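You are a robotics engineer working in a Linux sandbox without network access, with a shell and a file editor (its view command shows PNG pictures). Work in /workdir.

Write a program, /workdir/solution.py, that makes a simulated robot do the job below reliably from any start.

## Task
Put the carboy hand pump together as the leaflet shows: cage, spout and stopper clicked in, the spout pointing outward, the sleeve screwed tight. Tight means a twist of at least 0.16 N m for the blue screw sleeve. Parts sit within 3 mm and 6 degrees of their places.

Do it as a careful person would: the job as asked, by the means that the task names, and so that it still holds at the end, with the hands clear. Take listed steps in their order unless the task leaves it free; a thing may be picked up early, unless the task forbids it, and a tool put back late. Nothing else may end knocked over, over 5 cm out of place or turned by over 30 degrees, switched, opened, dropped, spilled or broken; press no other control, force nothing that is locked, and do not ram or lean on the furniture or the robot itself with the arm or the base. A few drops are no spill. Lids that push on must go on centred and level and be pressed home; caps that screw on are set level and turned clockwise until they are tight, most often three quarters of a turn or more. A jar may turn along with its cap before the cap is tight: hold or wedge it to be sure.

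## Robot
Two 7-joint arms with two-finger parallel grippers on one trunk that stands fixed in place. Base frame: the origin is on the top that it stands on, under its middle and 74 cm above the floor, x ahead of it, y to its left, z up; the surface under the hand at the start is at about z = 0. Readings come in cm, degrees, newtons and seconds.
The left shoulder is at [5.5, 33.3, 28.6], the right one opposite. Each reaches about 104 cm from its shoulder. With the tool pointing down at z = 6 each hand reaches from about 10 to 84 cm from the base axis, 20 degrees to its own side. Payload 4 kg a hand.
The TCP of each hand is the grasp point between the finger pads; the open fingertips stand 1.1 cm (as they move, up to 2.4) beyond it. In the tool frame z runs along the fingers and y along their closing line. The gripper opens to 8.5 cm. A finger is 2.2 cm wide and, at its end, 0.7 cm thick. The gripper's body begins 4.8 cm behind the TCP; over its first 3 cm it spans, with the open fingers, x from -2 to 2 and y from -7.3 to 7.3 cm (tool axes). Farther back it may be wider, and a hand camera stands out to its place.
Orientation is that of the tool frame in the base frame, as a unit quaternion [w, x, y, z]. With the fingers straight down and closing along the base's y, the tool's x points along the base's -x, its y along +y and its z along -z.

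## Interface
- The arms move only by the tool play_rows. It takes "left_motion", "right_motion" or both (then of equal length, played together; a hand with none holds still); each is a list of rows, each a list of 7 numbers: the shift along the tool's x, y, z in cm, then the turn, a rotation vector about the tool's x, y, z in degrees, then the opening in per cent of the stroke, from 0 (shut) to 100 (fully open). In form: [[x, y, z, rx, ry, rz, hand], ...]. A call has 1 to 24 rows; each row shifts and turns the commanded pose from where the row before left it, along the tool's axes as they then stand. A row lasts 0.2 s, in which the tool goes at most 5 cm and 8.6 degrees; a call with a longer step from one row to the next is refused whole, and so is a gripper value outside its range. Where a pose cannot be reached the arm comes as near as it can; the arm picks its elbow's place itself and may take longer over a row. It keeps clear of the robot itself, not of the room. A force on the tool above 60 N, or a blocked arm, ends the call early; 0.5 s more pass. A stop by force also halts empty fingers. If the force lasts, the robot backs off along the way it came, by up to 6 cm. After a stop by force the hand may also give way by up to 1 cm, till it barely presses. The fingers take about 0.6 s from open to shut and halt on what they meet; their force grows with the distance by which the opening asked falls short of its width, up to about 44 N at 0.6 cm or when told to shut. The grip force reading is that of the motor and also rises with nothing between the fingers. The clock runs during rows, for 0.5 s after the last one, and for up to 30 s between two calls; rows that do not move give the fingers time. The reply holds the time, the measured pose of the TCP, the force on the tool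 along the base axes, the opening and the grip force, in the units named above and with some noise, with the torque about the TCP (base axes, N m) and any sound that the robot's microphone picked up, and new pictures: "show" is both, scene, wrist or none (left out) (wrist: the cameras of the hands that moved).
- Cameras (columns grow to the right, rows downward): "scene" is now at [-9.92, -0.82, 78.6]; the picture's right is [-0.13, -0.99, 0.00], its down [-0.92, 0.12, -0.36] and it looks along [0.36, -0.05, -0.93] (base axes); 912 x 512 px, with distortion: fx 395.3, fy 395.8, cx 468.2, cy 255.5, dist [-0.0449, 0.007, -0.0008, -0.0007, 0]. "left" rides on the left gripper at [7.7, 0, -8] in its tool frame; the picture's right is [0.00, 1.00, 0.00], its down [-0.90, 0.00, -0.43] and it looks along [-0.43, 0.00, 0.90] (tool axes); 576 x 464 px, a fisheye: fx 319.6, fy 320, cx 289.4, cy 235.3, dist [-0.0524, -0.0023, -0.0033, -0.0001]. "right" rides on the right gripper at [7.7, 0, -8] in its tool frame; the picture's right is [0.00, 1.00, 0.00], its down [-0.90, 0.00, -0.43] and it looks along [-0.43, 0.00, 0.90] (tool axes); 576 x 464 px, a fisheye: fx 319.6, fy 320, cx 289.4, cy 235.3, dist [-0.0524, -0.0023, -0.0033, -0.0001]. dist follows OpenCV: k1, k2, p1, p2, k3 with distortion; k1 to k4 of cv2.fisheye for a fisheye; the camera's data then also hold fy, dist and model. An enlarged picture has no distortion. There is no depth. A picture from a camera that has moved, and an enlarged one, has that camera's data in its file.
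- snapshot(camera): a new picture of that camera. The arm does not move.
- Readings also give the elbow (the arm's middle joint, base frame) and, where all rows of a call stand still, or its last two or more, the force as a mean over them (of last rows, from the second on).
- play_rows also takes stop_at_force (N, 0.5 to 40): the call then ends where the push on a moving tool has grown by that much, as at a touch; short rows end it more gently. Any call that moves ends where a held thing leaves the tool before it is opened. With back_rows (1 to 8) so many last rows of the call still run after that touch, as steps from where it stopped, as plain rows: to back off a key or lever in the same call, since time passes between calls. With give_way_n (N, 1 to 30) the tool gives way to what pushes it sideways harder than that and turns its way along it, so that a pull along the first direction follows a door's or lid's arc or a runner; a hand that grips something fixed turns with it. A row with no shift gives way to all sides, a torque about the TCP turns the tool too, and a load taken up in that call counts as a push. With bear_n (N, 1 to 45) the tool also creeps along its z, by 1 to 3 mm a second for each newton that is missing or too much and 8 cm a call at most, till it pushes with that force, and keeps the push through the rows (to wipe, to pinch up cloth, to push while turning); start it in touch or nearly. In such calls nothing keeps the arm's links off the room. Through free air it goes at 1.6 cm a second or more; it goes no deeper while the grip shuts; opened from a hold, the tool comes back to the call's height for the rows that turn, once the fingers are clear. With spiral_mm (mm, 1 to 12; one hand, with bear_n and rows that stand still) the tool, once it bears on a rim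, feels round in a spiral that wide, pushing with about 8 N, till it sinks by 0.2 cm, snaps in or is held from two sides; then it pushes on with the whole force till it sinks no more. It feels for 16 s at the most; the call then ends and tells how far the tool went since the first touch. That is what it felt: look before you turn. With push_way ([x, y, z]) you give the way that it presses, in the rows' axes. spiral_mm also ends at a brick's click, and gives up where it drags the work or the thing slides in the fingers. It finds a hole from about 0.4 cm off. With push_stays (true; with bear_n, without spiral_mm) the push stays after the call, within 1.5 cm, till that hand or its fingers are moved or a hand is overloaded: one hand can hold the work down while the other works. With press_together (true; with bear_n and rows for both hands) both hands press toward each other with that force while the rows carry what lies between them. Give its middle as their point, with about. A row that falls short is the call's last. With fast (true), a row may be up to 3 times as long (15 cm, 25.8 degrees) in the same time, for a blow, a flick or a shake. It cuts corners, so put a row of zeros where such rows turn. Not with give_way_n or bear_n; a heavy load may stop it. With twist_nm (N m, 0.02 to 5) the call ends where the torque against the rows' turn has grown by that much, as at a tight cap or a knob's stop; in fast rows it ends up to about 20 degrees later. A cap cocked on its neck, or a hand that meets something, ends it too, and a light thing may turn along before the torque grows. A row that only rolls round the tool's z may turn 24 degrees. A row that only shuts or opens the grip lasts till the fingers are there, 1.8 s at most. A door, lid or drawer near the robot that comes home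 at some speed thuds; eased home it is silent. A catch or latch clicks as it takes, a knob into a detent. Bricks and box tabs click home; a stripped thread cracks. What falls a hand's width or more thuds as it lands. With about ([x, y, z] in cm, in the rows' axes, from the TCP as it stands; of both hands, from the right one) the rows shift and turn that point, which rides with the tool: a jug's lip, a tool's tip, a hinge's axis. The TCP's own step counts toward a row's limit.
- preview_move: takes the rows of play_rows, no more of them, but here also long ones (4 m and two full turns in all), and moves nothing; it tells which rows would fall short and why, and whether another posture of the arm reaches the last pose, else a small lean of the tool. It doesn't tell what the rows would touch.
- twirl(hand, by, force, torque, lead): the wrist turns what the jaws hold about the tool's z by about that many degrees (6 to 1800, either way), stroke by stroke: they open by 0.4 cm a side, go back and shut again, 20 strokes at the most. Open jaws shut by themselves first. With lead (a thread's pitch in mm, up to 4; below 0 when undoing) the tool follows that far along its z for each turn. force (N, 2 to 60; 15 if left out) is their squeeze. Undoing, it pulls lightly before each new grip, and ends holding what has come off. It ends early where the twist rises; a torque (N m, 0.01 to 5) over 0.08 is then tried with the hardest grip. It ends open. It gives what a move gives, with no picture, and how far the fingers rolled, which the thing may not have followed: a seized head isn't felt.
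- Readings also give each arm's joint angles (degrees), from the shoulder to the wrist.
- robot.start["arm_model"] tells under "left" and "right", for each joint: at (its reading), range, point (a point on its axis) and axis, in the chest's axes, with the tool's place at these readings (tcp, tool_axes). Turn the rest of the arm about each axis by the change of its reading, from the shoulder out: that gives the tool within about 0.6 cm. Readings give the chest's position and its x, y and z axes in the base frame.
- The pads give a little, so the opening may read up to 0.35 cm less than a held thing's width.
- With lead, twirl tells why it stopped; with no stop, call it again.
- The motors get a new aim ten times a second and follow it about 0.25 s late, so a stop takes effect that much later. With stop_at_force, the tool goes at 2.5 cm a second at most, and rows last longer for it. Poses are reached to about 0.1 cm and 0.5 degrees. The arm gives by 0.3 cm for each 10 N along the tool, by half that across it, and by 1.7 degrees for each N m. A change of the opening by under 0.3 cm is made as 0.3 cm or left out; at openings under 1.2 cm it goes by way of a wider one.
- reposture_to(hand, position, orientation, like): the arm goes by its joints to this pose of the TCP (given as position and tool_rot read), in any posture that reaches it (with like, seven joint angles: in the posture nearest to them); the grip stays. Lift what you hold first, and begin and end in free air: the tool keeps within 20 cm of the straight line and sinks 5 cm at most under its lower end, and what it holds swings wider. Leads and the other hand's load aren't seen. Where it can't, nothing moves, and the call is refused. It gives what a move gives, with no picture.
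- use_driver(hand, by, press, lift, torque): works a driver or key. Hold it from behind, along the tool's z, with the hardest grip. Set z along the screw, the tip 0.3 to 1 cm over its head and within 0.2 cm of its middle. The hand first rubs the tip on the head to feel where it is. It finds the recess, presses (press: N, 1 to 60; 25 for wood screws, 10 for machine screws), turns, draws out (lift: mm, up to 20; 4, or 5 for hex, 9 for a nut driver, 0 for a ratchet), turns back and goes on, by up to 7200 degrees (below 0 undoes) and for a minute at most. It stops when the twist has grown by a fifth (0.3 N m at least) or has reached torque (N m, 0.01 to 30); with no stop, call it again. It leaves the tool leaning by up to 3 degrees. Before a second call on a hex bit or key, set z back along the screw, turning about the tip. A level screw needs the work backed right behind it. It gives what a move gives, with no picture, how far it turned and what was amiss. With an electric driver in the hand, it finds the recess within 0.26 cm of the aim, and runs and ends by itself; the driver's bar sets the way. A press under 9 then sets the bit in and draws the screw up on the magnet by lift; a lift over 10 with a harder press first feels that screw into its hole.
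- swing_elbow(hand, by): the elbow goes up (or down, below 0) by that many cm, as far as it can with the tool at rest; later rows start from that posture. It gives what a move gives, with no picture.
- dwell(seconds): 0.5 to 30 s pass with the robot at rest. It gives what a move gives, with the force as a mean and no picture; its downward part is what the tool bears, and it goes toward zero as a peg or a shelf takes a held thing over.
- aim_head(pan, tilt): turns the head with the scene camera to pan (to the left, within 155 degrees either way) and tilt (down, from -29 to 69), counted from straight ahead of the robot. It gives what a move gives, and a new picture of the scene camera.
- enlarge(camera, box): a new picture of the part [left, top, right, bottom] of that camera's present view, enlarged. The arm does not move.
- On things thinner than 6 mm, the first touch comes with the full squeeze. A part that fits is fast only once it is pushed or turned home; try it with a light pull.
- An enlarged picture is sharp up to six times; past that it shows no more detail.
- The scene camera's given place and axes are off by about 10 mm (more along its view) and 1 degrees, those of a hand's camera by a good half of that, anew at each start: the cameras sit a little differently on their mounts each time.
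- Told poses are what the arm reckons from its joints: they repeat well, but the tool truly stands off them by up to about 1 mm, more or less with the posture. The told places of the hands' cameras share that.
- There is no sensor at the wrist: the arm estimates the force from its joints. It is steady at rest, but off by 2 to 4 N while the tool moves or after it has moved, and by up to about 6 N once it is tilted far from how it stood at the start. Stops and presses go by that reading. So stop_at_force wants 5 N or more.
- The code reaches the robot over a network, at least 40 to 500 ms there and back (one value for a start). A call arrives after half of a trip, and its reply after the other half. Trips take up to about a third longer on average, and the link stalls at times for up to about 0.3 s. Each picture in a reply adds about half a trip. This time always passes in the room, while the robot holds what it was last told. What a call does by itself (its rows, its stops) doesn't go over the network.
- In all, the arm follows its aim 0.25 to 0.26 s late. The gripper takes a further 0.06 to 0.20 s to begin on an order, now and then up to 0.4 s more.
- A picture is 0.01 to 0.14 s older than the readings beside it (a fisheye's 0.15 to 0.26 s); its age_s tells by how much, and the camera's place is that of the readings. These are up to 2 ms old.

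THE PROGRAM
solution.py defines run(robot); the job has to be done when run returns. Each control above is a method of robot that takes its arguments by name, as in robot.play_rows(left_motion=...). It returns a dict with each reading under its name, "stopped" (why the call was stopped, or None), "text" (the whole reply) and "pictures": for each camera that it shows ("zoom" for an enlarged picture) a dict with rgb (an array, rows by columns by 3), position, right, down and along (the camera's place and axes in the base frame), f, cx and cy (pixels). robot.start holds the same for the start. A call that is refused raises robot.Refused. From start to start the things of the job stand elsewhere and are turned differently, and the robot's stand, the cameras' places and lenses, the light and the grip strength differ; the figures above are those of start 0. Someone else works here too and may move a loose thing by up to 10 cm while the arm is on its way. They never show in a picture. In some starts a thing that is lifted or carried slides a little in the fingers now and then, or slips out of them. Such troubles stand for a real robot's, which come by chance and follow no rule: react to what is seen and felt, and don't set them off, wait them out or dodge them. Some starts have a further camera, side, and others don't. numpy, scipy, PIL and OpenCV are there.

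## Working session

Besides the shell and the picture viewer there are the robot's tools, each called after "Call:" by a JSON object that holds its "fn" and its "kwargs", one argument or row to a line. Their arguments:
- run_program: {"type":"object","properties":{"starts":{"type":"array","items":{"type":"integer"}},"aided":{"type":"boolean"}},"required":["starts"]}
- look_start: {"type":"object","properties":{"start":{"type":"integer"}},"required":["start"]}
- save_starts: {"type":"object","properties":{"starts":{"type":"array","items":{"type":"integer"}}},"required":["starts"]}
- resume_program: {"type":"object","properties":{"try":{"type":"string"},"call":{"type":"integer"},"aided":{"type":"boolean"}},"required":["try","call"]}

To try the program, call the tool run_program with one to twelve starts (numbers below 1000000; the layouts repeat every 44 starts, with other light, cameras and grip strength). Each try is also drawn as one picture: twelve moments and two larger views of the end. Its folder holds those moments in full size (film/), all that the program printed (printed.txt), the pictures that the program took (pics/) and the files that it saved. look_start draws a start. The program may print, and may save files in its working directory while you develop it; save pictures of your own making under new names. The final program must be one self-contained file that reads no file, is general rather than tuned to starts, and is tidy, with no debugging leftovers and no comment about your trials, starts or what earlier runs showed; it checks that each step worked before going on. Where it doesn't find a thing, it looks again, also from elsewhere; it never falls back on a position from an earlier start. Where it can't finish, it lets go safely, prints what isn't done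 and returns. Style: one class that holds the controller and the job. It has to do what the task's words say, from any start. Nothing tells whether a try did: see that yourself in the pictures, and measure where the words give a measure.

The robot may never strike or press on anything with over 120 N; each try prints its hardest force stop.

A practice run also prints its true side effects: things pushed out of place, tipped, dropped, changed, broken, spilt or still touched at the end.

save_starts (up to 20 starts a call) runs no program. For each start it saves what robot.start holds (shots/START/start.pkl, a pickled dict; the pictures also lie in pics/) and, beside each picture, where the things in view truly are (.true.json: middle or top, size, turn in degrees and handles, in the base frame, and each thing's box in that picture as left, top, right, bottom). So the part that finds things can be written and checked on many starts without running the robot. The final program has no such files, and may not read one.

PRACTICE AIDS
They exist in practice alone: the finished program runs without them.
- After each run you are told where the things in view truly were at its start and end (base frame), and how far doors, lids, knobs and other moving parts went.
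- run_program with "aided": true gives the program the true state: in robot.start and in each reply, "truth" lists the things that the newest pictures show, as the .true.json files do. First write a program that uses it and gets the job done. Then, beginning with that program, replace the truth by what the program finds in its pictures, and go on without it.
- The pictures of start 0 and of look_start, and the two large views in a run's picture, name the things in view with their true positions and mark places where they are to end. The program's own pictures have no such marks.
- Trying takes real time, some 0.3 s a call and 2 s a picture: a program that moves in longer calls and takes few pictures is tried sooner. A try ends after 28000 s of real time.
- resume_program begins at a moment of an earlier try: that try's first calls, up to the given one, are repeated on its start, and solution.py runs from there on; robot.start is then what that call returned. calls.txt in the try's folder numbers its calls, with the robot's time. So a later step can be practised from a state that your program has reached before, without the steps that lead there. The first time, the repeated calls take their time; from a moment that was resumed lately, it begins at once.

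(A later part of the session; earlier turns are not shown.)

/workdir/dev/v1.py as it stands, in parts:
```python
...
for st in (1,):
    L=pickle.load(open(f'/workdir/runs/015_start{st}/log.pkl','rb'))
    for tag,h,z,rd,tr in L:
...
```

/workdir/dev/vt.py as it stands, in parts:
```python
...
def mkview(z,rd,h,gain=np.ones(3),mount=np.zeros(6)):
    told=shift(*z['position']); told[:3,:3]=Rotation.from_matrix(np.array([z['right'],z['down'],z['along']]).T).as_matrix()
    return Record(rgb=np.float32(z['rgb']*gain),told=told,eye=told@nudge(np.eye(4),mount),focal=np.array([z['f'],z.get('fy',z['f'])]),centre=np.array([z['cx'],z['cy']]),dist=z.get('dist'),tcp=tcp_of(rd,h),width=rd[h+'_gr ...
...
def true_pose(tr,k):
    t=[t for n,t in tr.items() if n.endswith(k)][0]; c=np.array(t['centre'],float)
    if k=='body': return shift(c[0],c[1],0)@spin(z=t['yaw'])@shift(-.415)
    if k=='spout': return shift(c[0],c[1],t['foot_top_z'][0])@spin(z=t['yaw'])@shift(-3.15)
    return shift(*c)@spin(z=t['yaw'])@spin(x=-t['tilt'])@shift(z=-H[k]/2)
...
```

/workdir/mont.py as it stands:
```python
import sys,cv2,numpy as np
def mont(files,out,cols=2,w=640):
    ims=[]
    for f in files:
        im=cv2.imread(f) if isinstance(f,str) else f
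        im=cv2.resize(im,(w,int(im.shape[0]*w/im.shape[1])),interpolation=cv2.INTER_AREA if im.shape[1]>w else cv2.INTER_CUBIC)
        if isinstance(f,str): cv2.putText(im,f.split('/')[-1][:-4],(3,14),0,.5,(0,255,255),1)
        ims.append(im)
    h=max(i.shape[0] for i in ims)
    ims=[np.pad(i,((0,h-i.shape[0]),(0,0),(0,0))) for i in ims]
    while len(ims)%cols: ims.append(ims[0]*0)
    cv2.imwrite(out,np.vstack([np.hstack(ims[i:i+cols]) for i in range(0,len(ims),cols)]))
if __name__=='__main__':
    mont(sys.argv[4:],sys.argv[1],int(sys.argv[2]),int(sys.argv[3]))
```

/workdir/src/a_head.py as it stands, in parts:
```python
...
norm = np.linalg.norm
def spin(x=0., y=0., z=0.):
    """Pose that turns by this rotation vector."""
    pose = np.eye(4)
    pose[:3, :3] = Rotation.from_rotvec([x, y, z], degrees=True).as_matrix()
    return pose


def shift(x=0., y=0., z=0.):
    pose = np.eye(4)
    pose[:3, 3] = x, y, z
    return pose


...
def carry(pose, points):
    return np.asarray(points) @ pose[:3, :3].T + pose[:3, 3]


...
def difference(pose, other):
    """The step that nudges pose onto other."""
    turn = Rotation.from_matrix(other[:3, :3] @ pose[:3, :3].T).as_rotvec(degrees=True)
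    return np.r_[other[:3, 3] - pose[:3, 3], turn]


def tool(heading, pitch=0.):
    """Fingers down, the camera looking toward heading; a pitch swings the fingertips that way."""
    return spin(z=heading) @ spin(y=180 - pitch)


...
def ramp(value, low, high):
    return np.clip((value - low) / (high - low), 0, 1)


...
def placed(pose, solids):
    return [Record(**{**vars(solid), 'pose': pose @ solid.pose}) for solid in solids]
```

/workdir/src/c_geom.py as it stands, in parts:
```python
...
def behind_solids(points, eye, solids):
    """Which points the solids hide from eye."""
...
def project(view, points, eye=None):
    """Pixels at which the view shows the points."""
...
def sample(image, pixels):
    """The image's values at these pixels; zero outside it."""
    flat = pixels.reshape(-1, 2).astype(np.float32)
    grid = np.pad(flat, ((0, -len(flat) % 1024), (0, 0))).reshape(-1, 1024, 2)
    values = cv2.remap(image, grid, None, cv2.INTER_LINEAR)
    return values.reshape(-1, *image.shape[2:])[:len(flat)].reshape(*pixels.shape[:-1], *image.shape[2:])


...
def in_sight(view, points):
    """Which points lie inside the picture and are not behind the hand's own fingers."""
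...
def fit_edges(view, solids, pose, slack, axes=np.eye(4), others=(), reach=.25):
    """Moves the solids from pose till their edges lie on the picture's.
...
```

View /workdir/m.png

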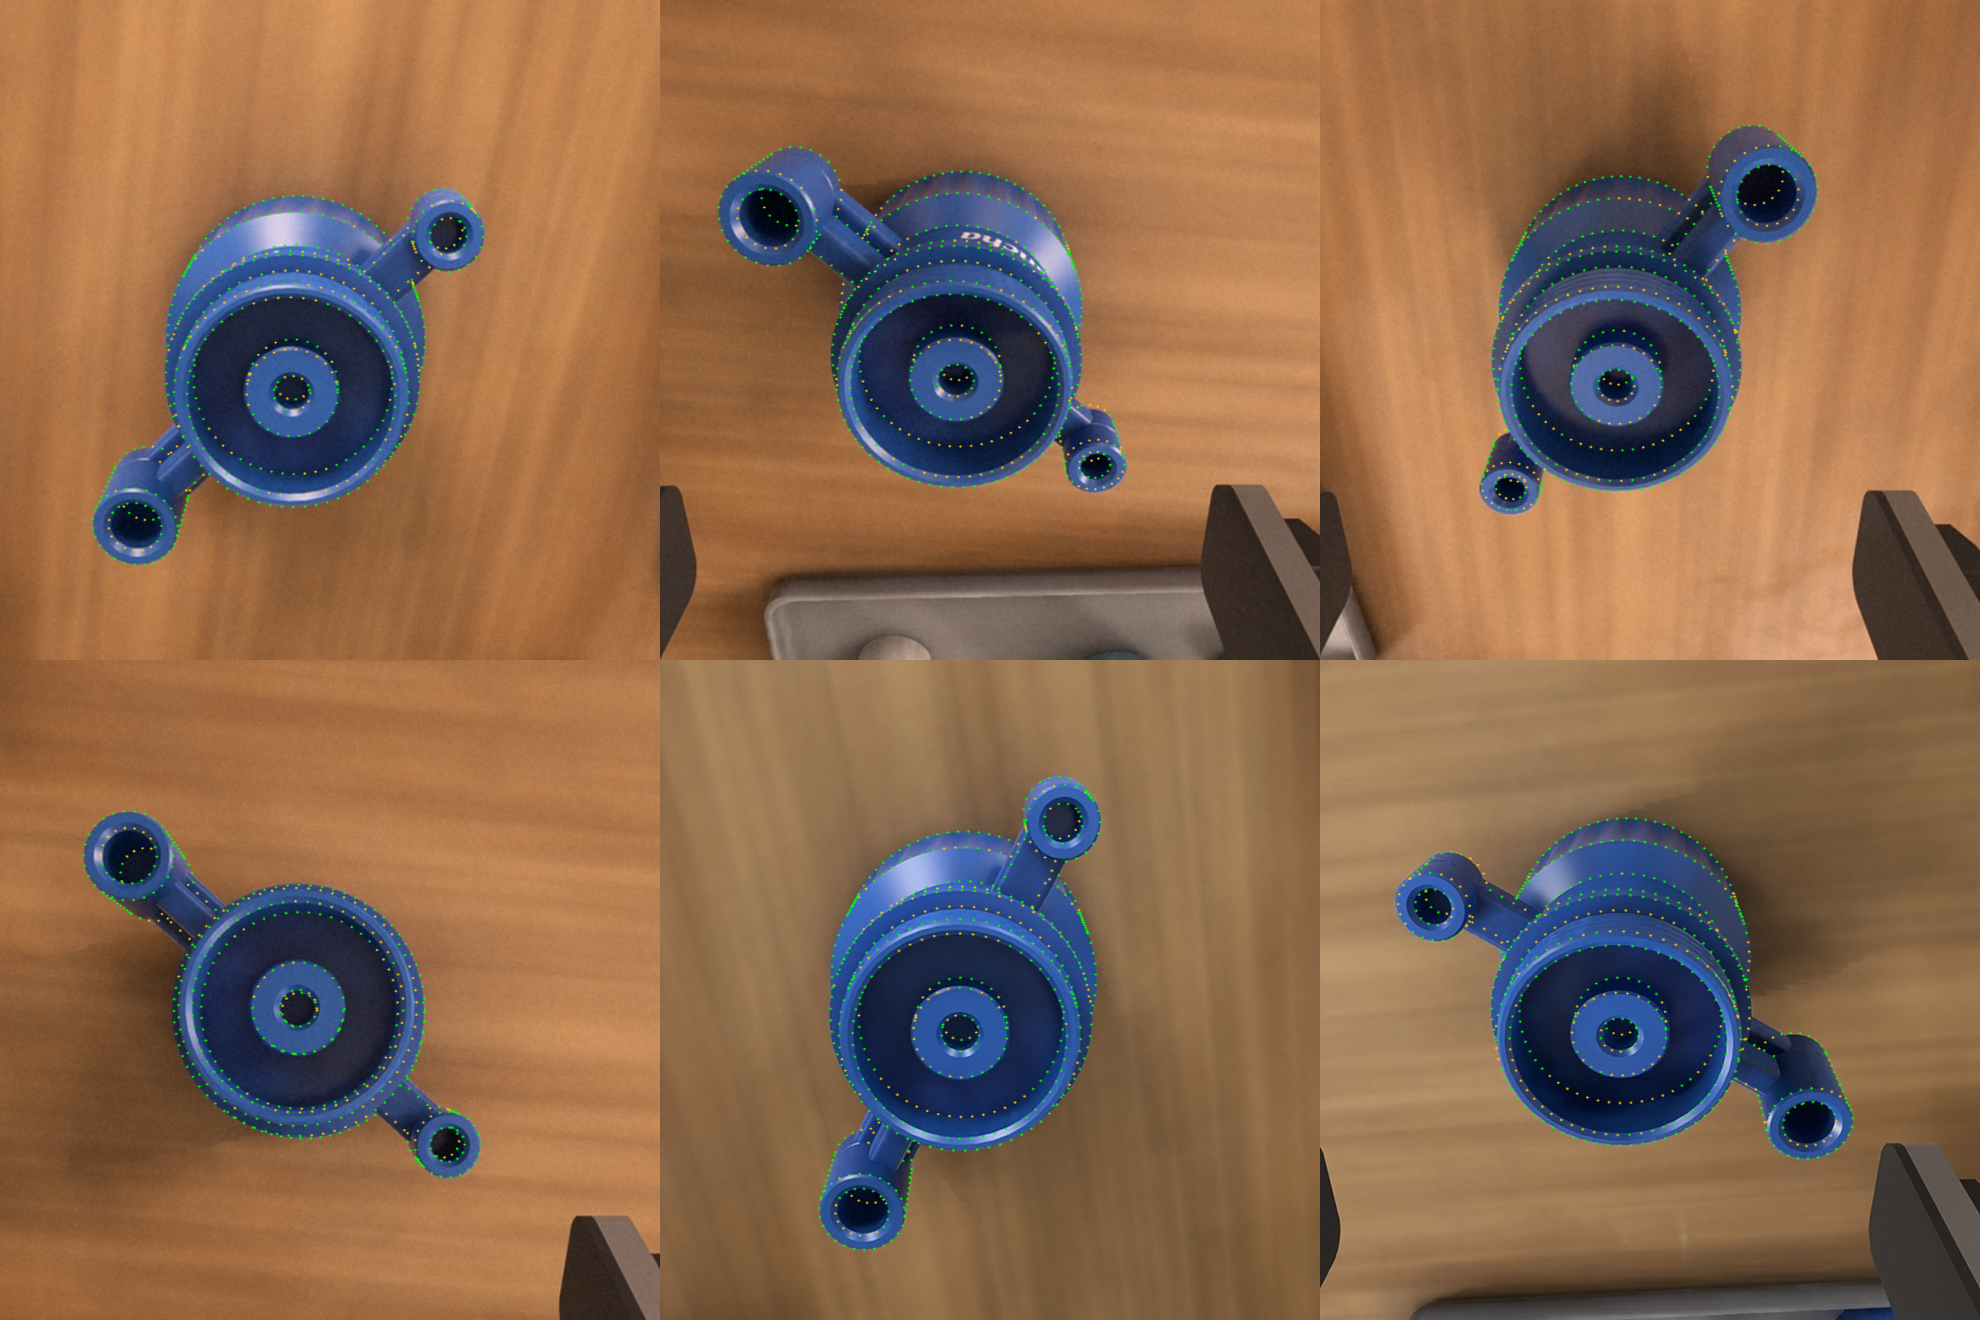

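```bash
cd /workdir; cat > dev/acc.py <<'E'
from vt import *
def accumulate(items,solids,k,rr,zz,res=.02):
    # items: (view,pose); mean edge strength of circles (r,z) about solid k, counted where seen
    s=solids[k]; R,Z=np.meshgrid(np.arange(*rr,res),np.arange(*zz,res)); S=np.zeros(R.shape);N=np.zeros(R.shape)+3
    for v,T in items:
        im=cv2.GaussianBlur(np.sqrt(v.rgb+8),(0,0),.9); P=T@s.pose; eye=v.eye[:3,3]
        for a in np.arange(0,360,15)+np.random.rand()*15:
            c,sn=np.cos(np.radians(a)),np.sin(np.radians(a))
            X=carry(P,np.stack([R*c,R*sn,Z],-1)); px=project(v,X)
            t=project(v,X+.01*P[:3,:3]@[-sn,c,0])-px; t/=norm(t,axis=-1,keepdims=True); n=t[...,::-1]*[1,-1]
            g=norm(sample(im,px+.5*n)-sample(im,px-.5*n),axis=-1)
            Xc=X[::5,::5].reshape(-1,3); w=eye-Xc; w/=norm(w,axis=1,keepdims=True)
            vis=in_sight(v,Xc)&~behind_solids(Xc+.3*w,eye,placed(T,solids))
            vis=np.kron(vis.reshape(X[::5,::5].shape[:2]),np.ones((5,5)))[:R.shape[0],:R.shape[1]]
            S+=np.minimum(g,.5)*vis;N+=vis
    A=S/N; im=cv2.applyColorMap(np.uint8(np.clip(A/A.max()*255,0,255)),cv2.COLORMAP_INFERNO)[::-1]
    sc=4; im=cv2.resize(im,None,fx=sc,fy=sc,interpolation=cv2.INTER_CUBIC)
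    f=lambda r,z:(int(((r-rr[0])/res+.5)*sc),int(im.shape[0]-((z-zz[0])/res+.5)*sc))
    for r,z in [*s.outline,*[(b[0],e) for b in s.bores for e in b[1:]]]: cv2.drawMarker(im,f(r,z),(0,255,0),cv2.MARKER_CROSS,9)
    for r in np.arange(np.ceil(rr[0]*2)/2,rr[1],.5): cv2.putText(im,f'{r:.1f}',(f(r,0)[0],12),0,.4,(255,255,255)); cv2.line(im,(f(r,0)[0],0),(f(r,0)[0],20),(255,255,255))
    for z in np.arange(np.ceil(zz[0]*2)/2,zz[1],.5): cv2.putText(im,f'{z:.1f}',(0,f(0,z)[1]-2),0,.4,(255,255,255)); cv2.line(im,(0,f(0,z)[1]),(20,f(0,z)[1]),(255,255,255))
    from scipy.ndimage import maximum_filter,gaussian_filter
    B=gaussian_filter(A,.7); pk=(B==maximum_filter(B,7))&(B>.45*B.max())&(N>20)
    print('solid',k,[(round(r,2),round(z,2),round(b/B.max(),2)) for r,z,b in sorted(zip(R[pk].tolist(),Z[pk].tolist(),B[pk].tolist()),key=lambda t:-t[2])[:14]])
    return im
def side(ims,out='/workdir/m.png'):
    h=max(i.shape[0] for i in ims); cv2.imwrite(out,np.hstack([np.pad(i,((0,h-i.shape[0]),(0,6),(0,0))) for i in ims]))
if __name__=='__main__':
    items=[]
    for st in (0,1,2,7,10,13):
        L=pickle.load(open(f'/workdir/runs/015_start{st}/log.pkl','rb'))
        for tag,h,z,rd,tr in L:
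            if tag=='cal':
                v=mkview(z,rd,h); T=true_pose(tr,'body')
                f=fit_edges(v,SHAPES['body'],T,[1,1,1,2,2,5],reach=.5); f=fit_edges(v,SHAPES['body'],f.pose,[1,1,1,2,2,5],reach=.15)
                if f.quality>.55: items.append((v,f.pose))
    print(len(items)); B=SHAPES['body']
    side([accumulate(items,B,0,(2,3.8),(-.3,3.8)),accumulate(items,B,0,(0,3.4),(4.8,7.7)),accumulate(items,B,2,(.3,1.5),(3,6.6)),accumulate(items,B,3,(.1,1.3),(3.3,5.9))])
E
cd dev; time python3 acc.py
```

```text
45
solid 0 [(3.42, 0.04, np.float64(1.0)), (3.44, 0.22, np.float64(1.0)), (3.42, 2.84, np.float64(0.96)), (2.68, 3.3, np.float64(0.79)), (2.72, 3.46, np.float64(0.78)), (3.5, 2.22, np.float64(0.71)), (3.6, 1.2, np.float64(0.71)), (3.5, 2.04, np.float64(0.71)), (3.5, 1.92, np.float64(0.7)), (3.5, 1.82, np.float64(0.7)), (3.34, 3.62, np.float64(0.55))]
solid 0 [(1.08, 6.8, np.float64(1.0)), (0.4, 6.7, np.float64(0.99)), (0.94, 6.42, np.float64(0.98)), (2.32, 7.24, np.float64(0.97)), (0.64, 6.28, np.float64(0.97)), (2.64, 6.14, np.float64(0.94)), (0.5, 6.46, np.float64(0.94)), (0.4, 6.46, np.float64(0.91)), (3.02, 6.06, np.float64(0.91)), (1.12, 6.16, np.float64(0.9)), (2.58, 7.4, np.float64(0.9)), (0.5, 6.94, np.float64(0.89)), (0.4, 6.16, np.float64(0.87)), (3.04, 5.76, np.float64(0.86))]
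solid 2 [(0.62, 6.12, np.float64(1.0)), (1.04, 6.2, np.float64(0.98)), (1.04, 3.44, np.float64(0.89)), (1.08, 3.64, np.float64(0.88)), (0.78, 6.3, np.float64(0.83)), (0.9, 3.06, np.float64(0.77)), (0.62, 4.4, np.float64(0.75)), (0.92, 3.16, np.float64(0.75)), (0.82, 5.66, np.float64(0.75)), (1.1, 4.24, np.float64(0.75)), (0.82, 5.8, np.float64(0.74)), (1.12, 5.44, np.float64(0.62)), (0.92, 4.12, np.float64(0.59)), (0.92, 3.94, np.float64(0.55))]
solid 3 [(0.4, 5.52, np.float64(1.0)), (0.78, 5.64, np.float64(0.97)), (0.82, 3.86, np.float64(0.96)), (0.44, 5.16, np.float64(0.89)), (0.48, 5.78, np.float64(0.86)), (0.38, 4.76, np.float64(0.81)), (0.82, 4.8, np.float64(0.72)), (0.72, 3.36, np.float64(0.71)), (0.66, 4.9, np.float64(0.55)), (0.62, 4.06, np.float64(0.49))]
real	0m51.512s
user	0m49.499s
sys	0m0.351s
```

View /workdir/m.png

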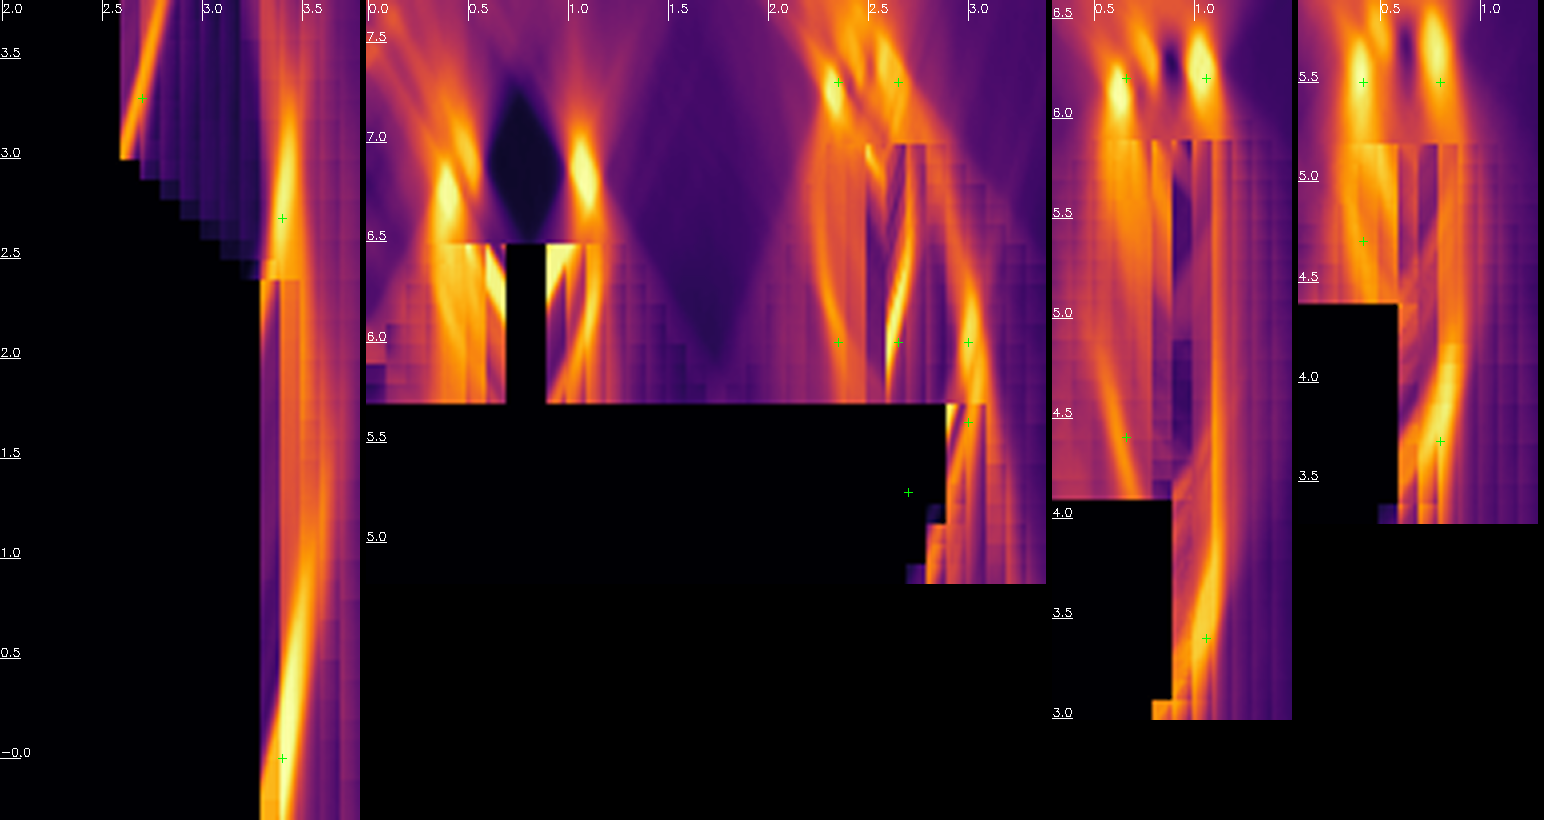

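```bash
cd /workdir; cut -c1-230 runs/013_start6/printed.txt | head -50; sed -n '/^def run/,$p' runs/013_start6/solution.py; cut -c1-200 runs/012_start6/printed.txt | tail -40
```

```text
[-83.2, -71.9, -79.8, 109.5, -69.6, 93.2, -111.2]
[5.3, 29.8, 13.5, 117.4, -49.5, 69.7, -28.9]
hold 321.4 [32.7, -4.68, 5.84] F [-0.2, -0.4, 2.2] T [-0.14, -0.2, -0.08] w 1.61 38.2 []
[15.2, 44.4, 3.7, 125.7, -74.5, 49.7, -12.1]
    [('sleeve', [30.5, 1.1, 8.7], 85.0, 0), ('body', [30.3, 1.4, 3.7], 111.0, 0)]
0 -60.1 Tz 0.08 Fo [-0.8, -0.2, 2.6] 79.0 8.7 111.0 False
1 -66.1 Tz 0.01 Fo [-0.9, -0.1, 2.5] 73.0 8.7 111.0 False
2 -72.2 Tz 0.0 Fo [-0.5, -0.3, 2.5] 67.0 8.7 111.0 False
3 -77.9 Tz -0.15 Fo [0.2, -0.1, 2.4] 61.0 8.7 111.0 False
4 -84.2 Tz 0.02 Fo [0.1, -0.2, 2.5] 55.0 8.7 111.0 False
5 -89.8 Tz -0.21 Fo [0.4, -0.3, 2.5] 49.0 8.7 111.0 False
6 -96.2 Tz -0.07 Fo [0.2, 0.0, 3.3] 43.0 8.7 111.0 False
7 -102.0 Tz -0.09 Fo [0.2, 0.8, 2.8] 37.0 8.7 111.0 False
8 -108.0 Tz -0.03 Fo [-0.3, 0.5, 2.6] 31.0 8.7 111.0 False
9 -113.8 Tz 0.09 Fo [0.9, 0.2, 2.4] 25.0 8.7 110.0 False
10 -120.0 Tz 0.02 Fo [0.6, 0.3, 3.5] 19.0 8.7 110.0 False
11 -126.0 Tz -0.05 Fo [0.5, 0.2, 2.4] 13.0 8.7 110.0 False
12 -131.8 Tz -0.08 Fo [1.0, 0.7, 3.1] 7.0 8.7 110.0 False
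13 -137.9 Tz 0.07 Fo [0.4, 0.2, 2.9] 1.0 8.7 110.0 False
14 -144.0 Tz 0.19 Fo [1.0, -0.1, 3.5] -5.0 8.7 110.0 False
15 -149.4 Tz 0.36 Fo [0.2, -2.1, 3.6] -10.0 8.7 110.0 False
16 -155.4 Tz -0.01 Fo [0.1, -2.5, 2.3] -16.0 8.7 110.0 False
17 -161.2 Tz 0.3 Fo [-3.0, -3.6, 2.0] -22.0 8.7 105.0 False
18 -167.1 Tz 0.46 Fo [-6.0, -3.5, 2.0] -28.0 8.7 99.0 False
19 -173.2 Tz 0.17 Fo [-4.1, -1.9, 1.7] -29.0 8.7 98.0 False
20 -178.6 Tz 0.61 Fo [-6.0, -2.0, 2.1] -32.0 8.8 95.0 False
21 176.4 Tz 1.03 Fo [-7.6, -2.8, 2.6] -37.0 8.8 90.0 False
22 170.2 Tz 0.99 Fo [-8.5, -3.6, 3.4] -40.0 8.8 87.0 False
23 164.3 Tz 0.8 Fo [-6.2, -5.2, 3.7] -40.0 8.8 87.0 False
24 157.4 Tz 0.56 Fo [-4.1, -6.8, 3.8] -39.0 8.8 88.0 False
25 151.9 Tz 0.87 Fo [-4.1, -9.2, 3.1] -40.0 8.8 87.0 False
26 145.3 Tz 0.5 Fo [-1.8, -12.5, 1.5] -37.0 8.8 90.0 False
27 138.8 Tz 0.32 Fo [1.4, -14.4, 1.3] -33.0 8.9 94.0 False
28 132.4 Tz -0.01 Fo [3.1, -16.3, 1.4] -29.0 9.0 97.0 False
29 127.2 Tz 0.19 Fo [2.8, -18.2, 1.3] -29.0 9.1 97.0 False
30 120.2 Tz 0.02 Fo [3.5, -17.6, -2.5] -21.0 9.3 103.0 False
31 114.5 Tz -0.02 Fo [3.4, -17.1, -3.1] -20.0 9.3 104.0 False
32 108.2 Tz 0.01 Fo [3.3, -16.3, -3.6] -19.0 9.3 105.0 False
33 102.6 Tz -0.11 Fo [3.5, -15.9, -4.0] -18.0 9.3 106.0 False
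34 96.2 Tz -0.09 Fo [3.4, -14.9, -4.5] -17.0 9.3 108.0 False
35 90.5 Tz -0.14 Fo [-0.1, -1.7, 1.5] -16.0 9.3 109.0 False
def run(robot):
    d=Dev(robot); h='left'; d.open[h]=0
    def roll(a,n,dz=0,**k):
        r=d.take(robot.play_rows(left_motion=[[0,0,dz/n,0,0,a/n,d.open[h]]]*n,**k)); return r
    roll(23,2); d.see(); a,u=d.axis(); b=d.T('body')['yaw']
    d.grip(h,7.2); roll(-200,10); d.go(h,[a[0],a[1],11.3]); print(d.last['left_joint angles'])
    o='right'; d.grip(o,3.5)
    R=tool(b,45); tip=a-u*4.87+[0,0,4.7]+R[:,2]*.8; p=tip-R[:,2]*2.4
    d.jump(o,p-R[:,2]*16,R); print(d.last['right_joint angles'])
    d.go(o,p-R[:,2]*3,R); d.zoom(o,tip,10); d.go(o,p,R,step=2); d.grip(o,0); d.show(o,'hold'); print(d.last['right_joint angles'])
    d.grip(h,0); d.see(); d.brief('sleeve','body')
    for i in range(36):
        r=roll(6,1); r=d.take(robot.dwell(seconds=.5)); R=d.pose(h)[1]
        if i%3==0: d.see()
        print(i,round(np.degrees(np.arctan2(-R[1,0],-R[0,0])),1),'Tz',r['left_wrist_torque'][2],'Fo',r['right_ft_force'],d.T('sleeve')['yaw'],d.T('sleeve')['centre'][2],d.T('body')['yaw'],'crack' in r['text'])
roll-240 243.4 [30.53, 1.15, 10.32] F [1.1, -0.2, 0.7] T [-0.1, 0.03, -0.15] w 7.23 0.0 []
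roll120 248.9 [30.62, 1.05, 11.34] F [0.6, -0.8, 2.5] T [0.3, -0.21, -0.24] w 6.01 37.9 []
    [('sleeve', [30.6, 1.0, 9.0], 56.0, 0), ('body', [30.7, 1.4, 3.7], 77.0, 0)]
roll120 251.3 [30.64, 1.01, 11.32] F [0.3, -1.7, 2.5] T [0.2, -0.22, -0.2] w 6.01 37.7 ['stopped in row 3 (left hand): the torque grew by the amount asked; the commanded pose is now the measured one']
    [('sleeve', [30.6, 1.0, 9.0], 14.0, 0), ('body', [30.6, 1.3, 3.7], 80.0, 0)]
roll-240 257.9 [30.68, 1.04, 11.26] F [-0.4, -1.8, 2.0] T [0.19, -0.37, -0.13] w 7.2 0.1 []
roll120 263.9 [30.55, 1.0, 11.3] F [0.8, -2.2, 2.5] T [0.06, -0.18, -0.04] w 5.93 37.0 []
    [('sleeve', [30.5, 1.0, 8.9], -107.0, 0), ('body', [30.7, 1.3, 3.7], 59.0, 0)]
roll120 267.2 [30.55, 0.97, 11.21] F [0.4, -3.8, 3.1] T [0.36, -0.23, 0.04] w 5.93 37.6 []
    [('sleeve', [30.6, 1.0, 8.8], 133.0, 0), ('body', [30.8, 1.3, 3.7], 50.0, 0)]
roll-240 273.5 [30.5, 0.98, 11.08] F [1.9, -1.5, 0.1] T [0.28, 0.14, 0.08] w 7.23 0.1 []
roll120 279.9 [30.68, 1.05, 11.28] F [1.2, -1.9, 1.9] T [0.11, 0.08, -0.24] w 5.95 37.5 []
    [('sleeve', [30.7, 1.1, 8.8], 13.0, 0), ('body', [31.0, 1.0, 3.7], -17.0, 0)]
roll120 282.5 [30.63, 1.08, 11.25] F [0.3, -2.9, 1.1] T [0.14, -0.01, 0.02] w 5.95 37.9 ['stopped in row 3 (left hand): the torque grew by the amount asked; the commanded pose is now the measured one'
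    [('sleeve', [30.6, 1.1, 8.8], -22.0, 0), ('body', [31.0, 1.0, 3.7], -19.0, 0)]
roll-240 288.9 [30.7, 1.09, 11.21] F [0.5, -1.8, 1.5] T [0.09, -0.04, -0.01] w 7.23 0.1 []
roll231.0 297.0 [30.52, 1.04, 11.33] F [2.0, -2.0, 0.6] T [0.43, 0.08, -0.09] w 6.01 37.6 []
    [('sleeve', [30.5, 1.0, 8.8], 107.0, 0), ('body', [30.2, 1.3, 3.7], 133.0, 0)]
```

```bash
cd /workdir; cat > src/d_arm.py <<'E'
def unfold_arm(model, chest):
    """The arm's joints as they stand with all readings at zero, in the base frame."""
    points, axes = np.array(model['point']), np.array(model['axis'])
    tcp = shift(*model['tcp'])
    tcp[:3, :3] = Rotation.from_matrix(np.transpose(model['tool_axes'])).as_matrix()
    for index, angle in enumerate(model['at']):
        back = shift(*points[index]) @ spin(*-angle * axes[index]) @ shift(*-points[index])
        points[index:], axes[index:], tcp = carry(back, points[index:]), axes[index:] @ back[:3, :3].T, back @ tcp
    points, tcp = points + chest, shift(*chest) @ tcp
    return Record(points=points, axes=axes, tcp=tcp, signs=np.sign(axes.sum(1)), limits=np.array(model['range']),
                  shoulder=np.r_[points[0, :2], points[1, 2]], lengths=np.diff([*points[[1, 3, 5], 2], tcp[2, 3]]))


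def forward(arm, joints):
    """The TCP's pose and the elbow's place at these joint angles."""
    pose = np.eye(4)
    for index, (point, axis, angle) in enumerate(zip(arm.points, arm.axes, joints)):
        if index == 3:
            elbow = carry(pose, point)
        pose = pose @ shift(*point) @ spin(*angle * axis) @ shift(*-point)
    return pose @ arm.tcp, elbow


def zyz(matrix, sign):
    """Angles about z, y and z that give these rotations, the middle one with this sign."""
    return np.degrees(np.stack([np.arctan2(sign * matrix[..., 1, 2], sign * matrix[..., 0, 2]),
                                sign * np.arccos(np.clip(matrix[..., 2, 2], -1, 1)),
                                np.arctan2(sign * matrix[..., 2, 1], -sign * matrix[..., 2, 0])], -1))


def postures(arm, poses):
    """Joint angles for each pose, with the elbow swung and the wrist flipped in several ways, and their strain.

    The strain is infinite where the pose is out of reach.
    """
    poses = np.array(poses)[:, None]
    upper, fore, hand = arm.lengths
    swing = np.radians(np.arange(-45, 46, 15))[:, None]
    span = poses[..., :3, 3] - hand * poses[..., :3, 2] - arm.shoulder
    length = norm(span, axis=-1, keepdims=True)
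    ahead = span / length
    up = [0, 0, 1] - ahead[..., 2:] * ahead
    up /= norm(up, axis=-1, keepdims=True) + 1e-9
    rise = np.arccos(np.clip((upper ** 2 + length ** 2 - fore ** 2) / (2 * upper * length), -1, .999))
    first = np.cos(rise) * ahead + np.sin(rise) * (np.cos(swing) * up + np.sin(swing) * np.cross(ahead, up))
    second = span - upper * first
    second /= norm(second, axis=-1, keepdims=True)
    hinge = np.cross(first, second)
    hinge /= norm(hinge, axis=-1, keepdims=True)
    shoulder = zyz(np.stack([np.cross(hinge, first), hinge, first], -1), np.sign(np.cross(first, hinge)[..., 2]))
    bend = np.degrees(np.arccos(np.clip((first * second).sum(-1, keepdims=True), -1, 1)))
    wrist = np.stack([np.cross(hinge, second), hinge, second], -2) @ poses[..., :3, :3] @ arm.tcp[:3, :3].T
    joints = np.hstack([np.concatenate([shoulder, bend, zyz(wrist, sign)], -1) for sign in (1, -1)]) * arm.signs
    room = np.minimum(joints - arm.limits[:, 0], arm.limits[:, 1] - joints) / [1, 1, 1, .4, 1.5, 1.5, 1.5]
    strain = (ramp(room, 25, 5) ** 2).sum(-1) + np.tile(swing[:, 0], 2) ** 2 * 2 + (joints[..., 4] / 250) ** 2
    strain += ramp(abs(joints[..., 5]), 22, 4) + ramp(joints[..., 3], 55, 25)
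    return joints, np.where((room.min(-1) > 6) & (joints[..., 3] > 25), strain, np.inf)


E
cat > dev/e11.py <<'E'
def run(robot):
    r=robot.start; chest=np.array(r['chest position']); np.set_printoptions(precision=1,suppress=True,linewidth=200)
    h='right'; arm=unfold_arm(r['arm_model'][h],chest)
    r=robot.play_rows(right_motion=[[0,0,-4,0,0,0,100]]*2)
    for T in (shift(30,-20,34)@tool(-20),shift(27,-30,16)@tool(180,20),shift(25,-5,16)@tool(-100,0),shift(25,-15,20)@tool(150,45),shift(25,-20,20)@tool(0,-30)):
        J,S=postures(arm,[T]); k=S[0].argmin(); q=J[0,k]; q0=np.array(r[h+'_joint angles'])
        print('goal',q,S[0,k],difference(forward(arm,q)[0],T))
        n=int(abs(q-q0).max()/45)+1
        for i in range(1,n+1):
            qi=q0+(q-q0)*i/n; P=T if i==n else forward(arm,qi)[0]; o=Rotation.from_matrix(P[:3,:3]).as_quat(); t0=r['time']
            try: r=robot.reposture_to(hand=h,position=P[:3,3].tolist(),orientation=[o[3],*o[:3]],like=qi.tolist())
            except robot.Refused as e: print('refused',e); continue
            print('  ',np.array(r[h+'_joint angles'])-qi,'dt',round(r['time']-t0,1),np.array(r[h+'_position'])-P[:3,3],P[:3,3],r['stopped'])
    print(r['text'][:300]); print([l for l in r['text'].split('\n') if not l.startswith(('left','right'))])
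E
cat src/a_head.py src/d_arm.py dev/e11.py > solution.py
```

```text
(no output)
```

Call:
{"fn": "run_program", "kwargs": {
  "starts": [0]
}}

```text
start 0: the program ran to its end; ended at 37 s after 14 calls; force stops 0; side effects: none; picture: runs/016_start0/film.png
truly, at the start (base frame, cm): hand pump body middle [19.0, 7.8, 3.7], turned -25.0 degrees; red mushroom valve middle [29.6, 32.5, 1.4], turned -9.0 degrees; pale blue bellows middle [17.7, 27.6, 2.7], turned 82.0 degrees; white push top middle [16.1, -15.3, 2.3], turned 162.0 degrees; white valve cage middle [24.2, 21.7, 1.7], turned -35.0 degrees; blue screw sleeve middle [26.5, -15.3, 3.1], turned -169.0 degrees; white spout middle [25.4, -23.4, 4.6], turned -2.0 degrees; red vent stopper middle [31.9, -25.2, 1.2], turned 130.0 degrees; hand pump leaflet middle [49.1, 3.1, 13.3], turned -89.0 degrees; spout parts tray middle [24.3, -18.5, 2.5], turned -92.0 degrees; valve parts tray middle [25.2, 28.2, 0.7], turned -89.0 degrees
truly, at the end (base frame, cm): hand pump body middle [19.0, 7.8, 3.7], turned -25.0 degrees; red mushroom valve middle [29.6, 32.5, 1.4], turned -9.0 degrees; pale blue bellows middle [17.7, 27.6, 2.7], turned 82.0 degrees; white push top middle [16.1, -15.3, 2.3], turned 162.0 degrees; white valve cage middle [24.2, 21.7, 1.7], turned -35.0 degrees; blue screw sleeve middle [26.5, -15.3, 3.1], turned -169.0 degrees; white spout middle [25.4, -23.4, 4.6], turned -2.0 degrees; red vent stopper middle [31.9, -25.2, 1.2], turned 130.0 degrees; spout parts tray middle [24.3, -18.5, 2.5], turned -92.0 degrees; hand pump leaflet middle [49.1, 3.1, 13.3], turned -89.0 degrees; valve parts tray middle [25.2, 28.2, 0.7], turned -89.0 degrees
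goal [ 28.4  -5.    0.  105.2  -0.   79.8 131.6] 8.488631868536374e-05 [ 0.1 -0.1  0.   0.  -0.   0. ]
   [ 1.4 -0.2  1.4  0.1  0.2 -0.1  0. ] dt 2.3 [-0. -0.  0.] [ 30. -20.  34.] None
goal [  5.4  15.8   0.  124.   -2.1  60.1  -4. ] 7.300207826620531e-05 [ 0.  -0.1 -0.   0.   0.  -0. ]
   [ 2.  -0.   1.7 -0.1  0.2  0.2 -0.4] dt 2.8 [-0.  0.  0.] [ 30.8 -22.3  29.1] None
   [ 5.2 -0.1  5.6  0.1 -0.4 -0.   0.7] dt 2.7 [ 0.  -0.  -0.1] [ 30.5 -24.9  24.3] None
   [ 1.4 -0.1  1.5  0.2 -0.2 -0.   0.4] dt 2.8 [-0.  0. -0.] [ 29.2 -27.5  19.9] None
   [ 0.1  0.   0.4  0.1 -0.1 -0.   0.2] dt 2.7 [-0.   0.  -0.1] [ 27. -30.  16.] None
goal [ 55.8  15.9   0.  118.9  -0.   45.2  24.2] 1.5422390555276025e-10 [ 0.1 -0.1 -0.   0.   0.  -0. ]
   [-0.2 -0.  -0.5  0.   0.3 -0.1 -0.4] dt 2.2 [ 0.   0.1 -0. ] [ 29.3 -18.6  15.5] None
   [-1.3  0.1 -1.8 -0.2  1.2  0.2 -1.2] dt 2.3 [-0.   0.  -0.1] [25. -5. 16.] None
goal [ 10.5  26.5   0.  114.4 -28.   77.9 -24.8] 0.012568081413253503 [ 0.  -0.1 -0.   0.   0.  -0. ]
   [-0.5  0.1 -0.3  0.1 -0.1  0.   0.1] dt 2.3 [ 0. -0. -0.] [ 24.6 -12.9  15.9] None
   [-0.   0.   0.3 -0.1  0.1  0.2  0.3] dt 2.2 [ 0.1 -0.1 -0. ] [ 25. -15.  20.] None
goal [ -7.3  22.7 -36.9 113.9  -1.4  74.  150.1] 0.3137722384721773 [ 0.7  0.  -0.3  0.  -0.  -0. ]
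   [-1.5  0.3 -2.  -0.2  0.7 -0.2 -1.1] dt 3.3 [ 0.1 -0.  -0. ] [ 23.8 -16.4  20.1] None
   [-0.6 -0.  -1.  -0.1  0.3 -0.  -0.7] dt 3.2 [-0.   0.   0.1] [ 23.3 -17.8  20.1] None
   [-0.4  0.2 -0.4 -0.1  0.   0.1 -0.1] dt 3.3 [ 0.  0. -0.] [ 23.5 -19.1  20.2] None
   [-0.5  1.3 -0.9 -0.9  1.  -0.3 -0.9] dt 3.3 [-0.  0. -0.] [ 25. -20.  20.] None
time: 36.5
left_position: [42.2, 34.34, 36.92]
left_tool_rot: [0.001, 0.0, 1.0, 0.0]
left_ft_force: [-0.1, -0.1, -0.1]
left_wrist_torque: [0.06, 0.04, 0.03]
left_gripper_width: 8.53
left_finger_force: 0.1
left_joint angles: [-57.1, 35.8, -98.9, 86.4, 35.7, 98.0, 141.9]
left_elbow: [18.0, 53.89, 63.1
['time: 36.5', 'chest position: [-0.01, 0.0, 28.61]', 'chest axes: [[1.0, 0.0, 0.0], [0.0, 1.0, 0.0], [0.0, 0.0, 1.0]]', 'head pan, tilt: [-7.7, 68.8]']
```

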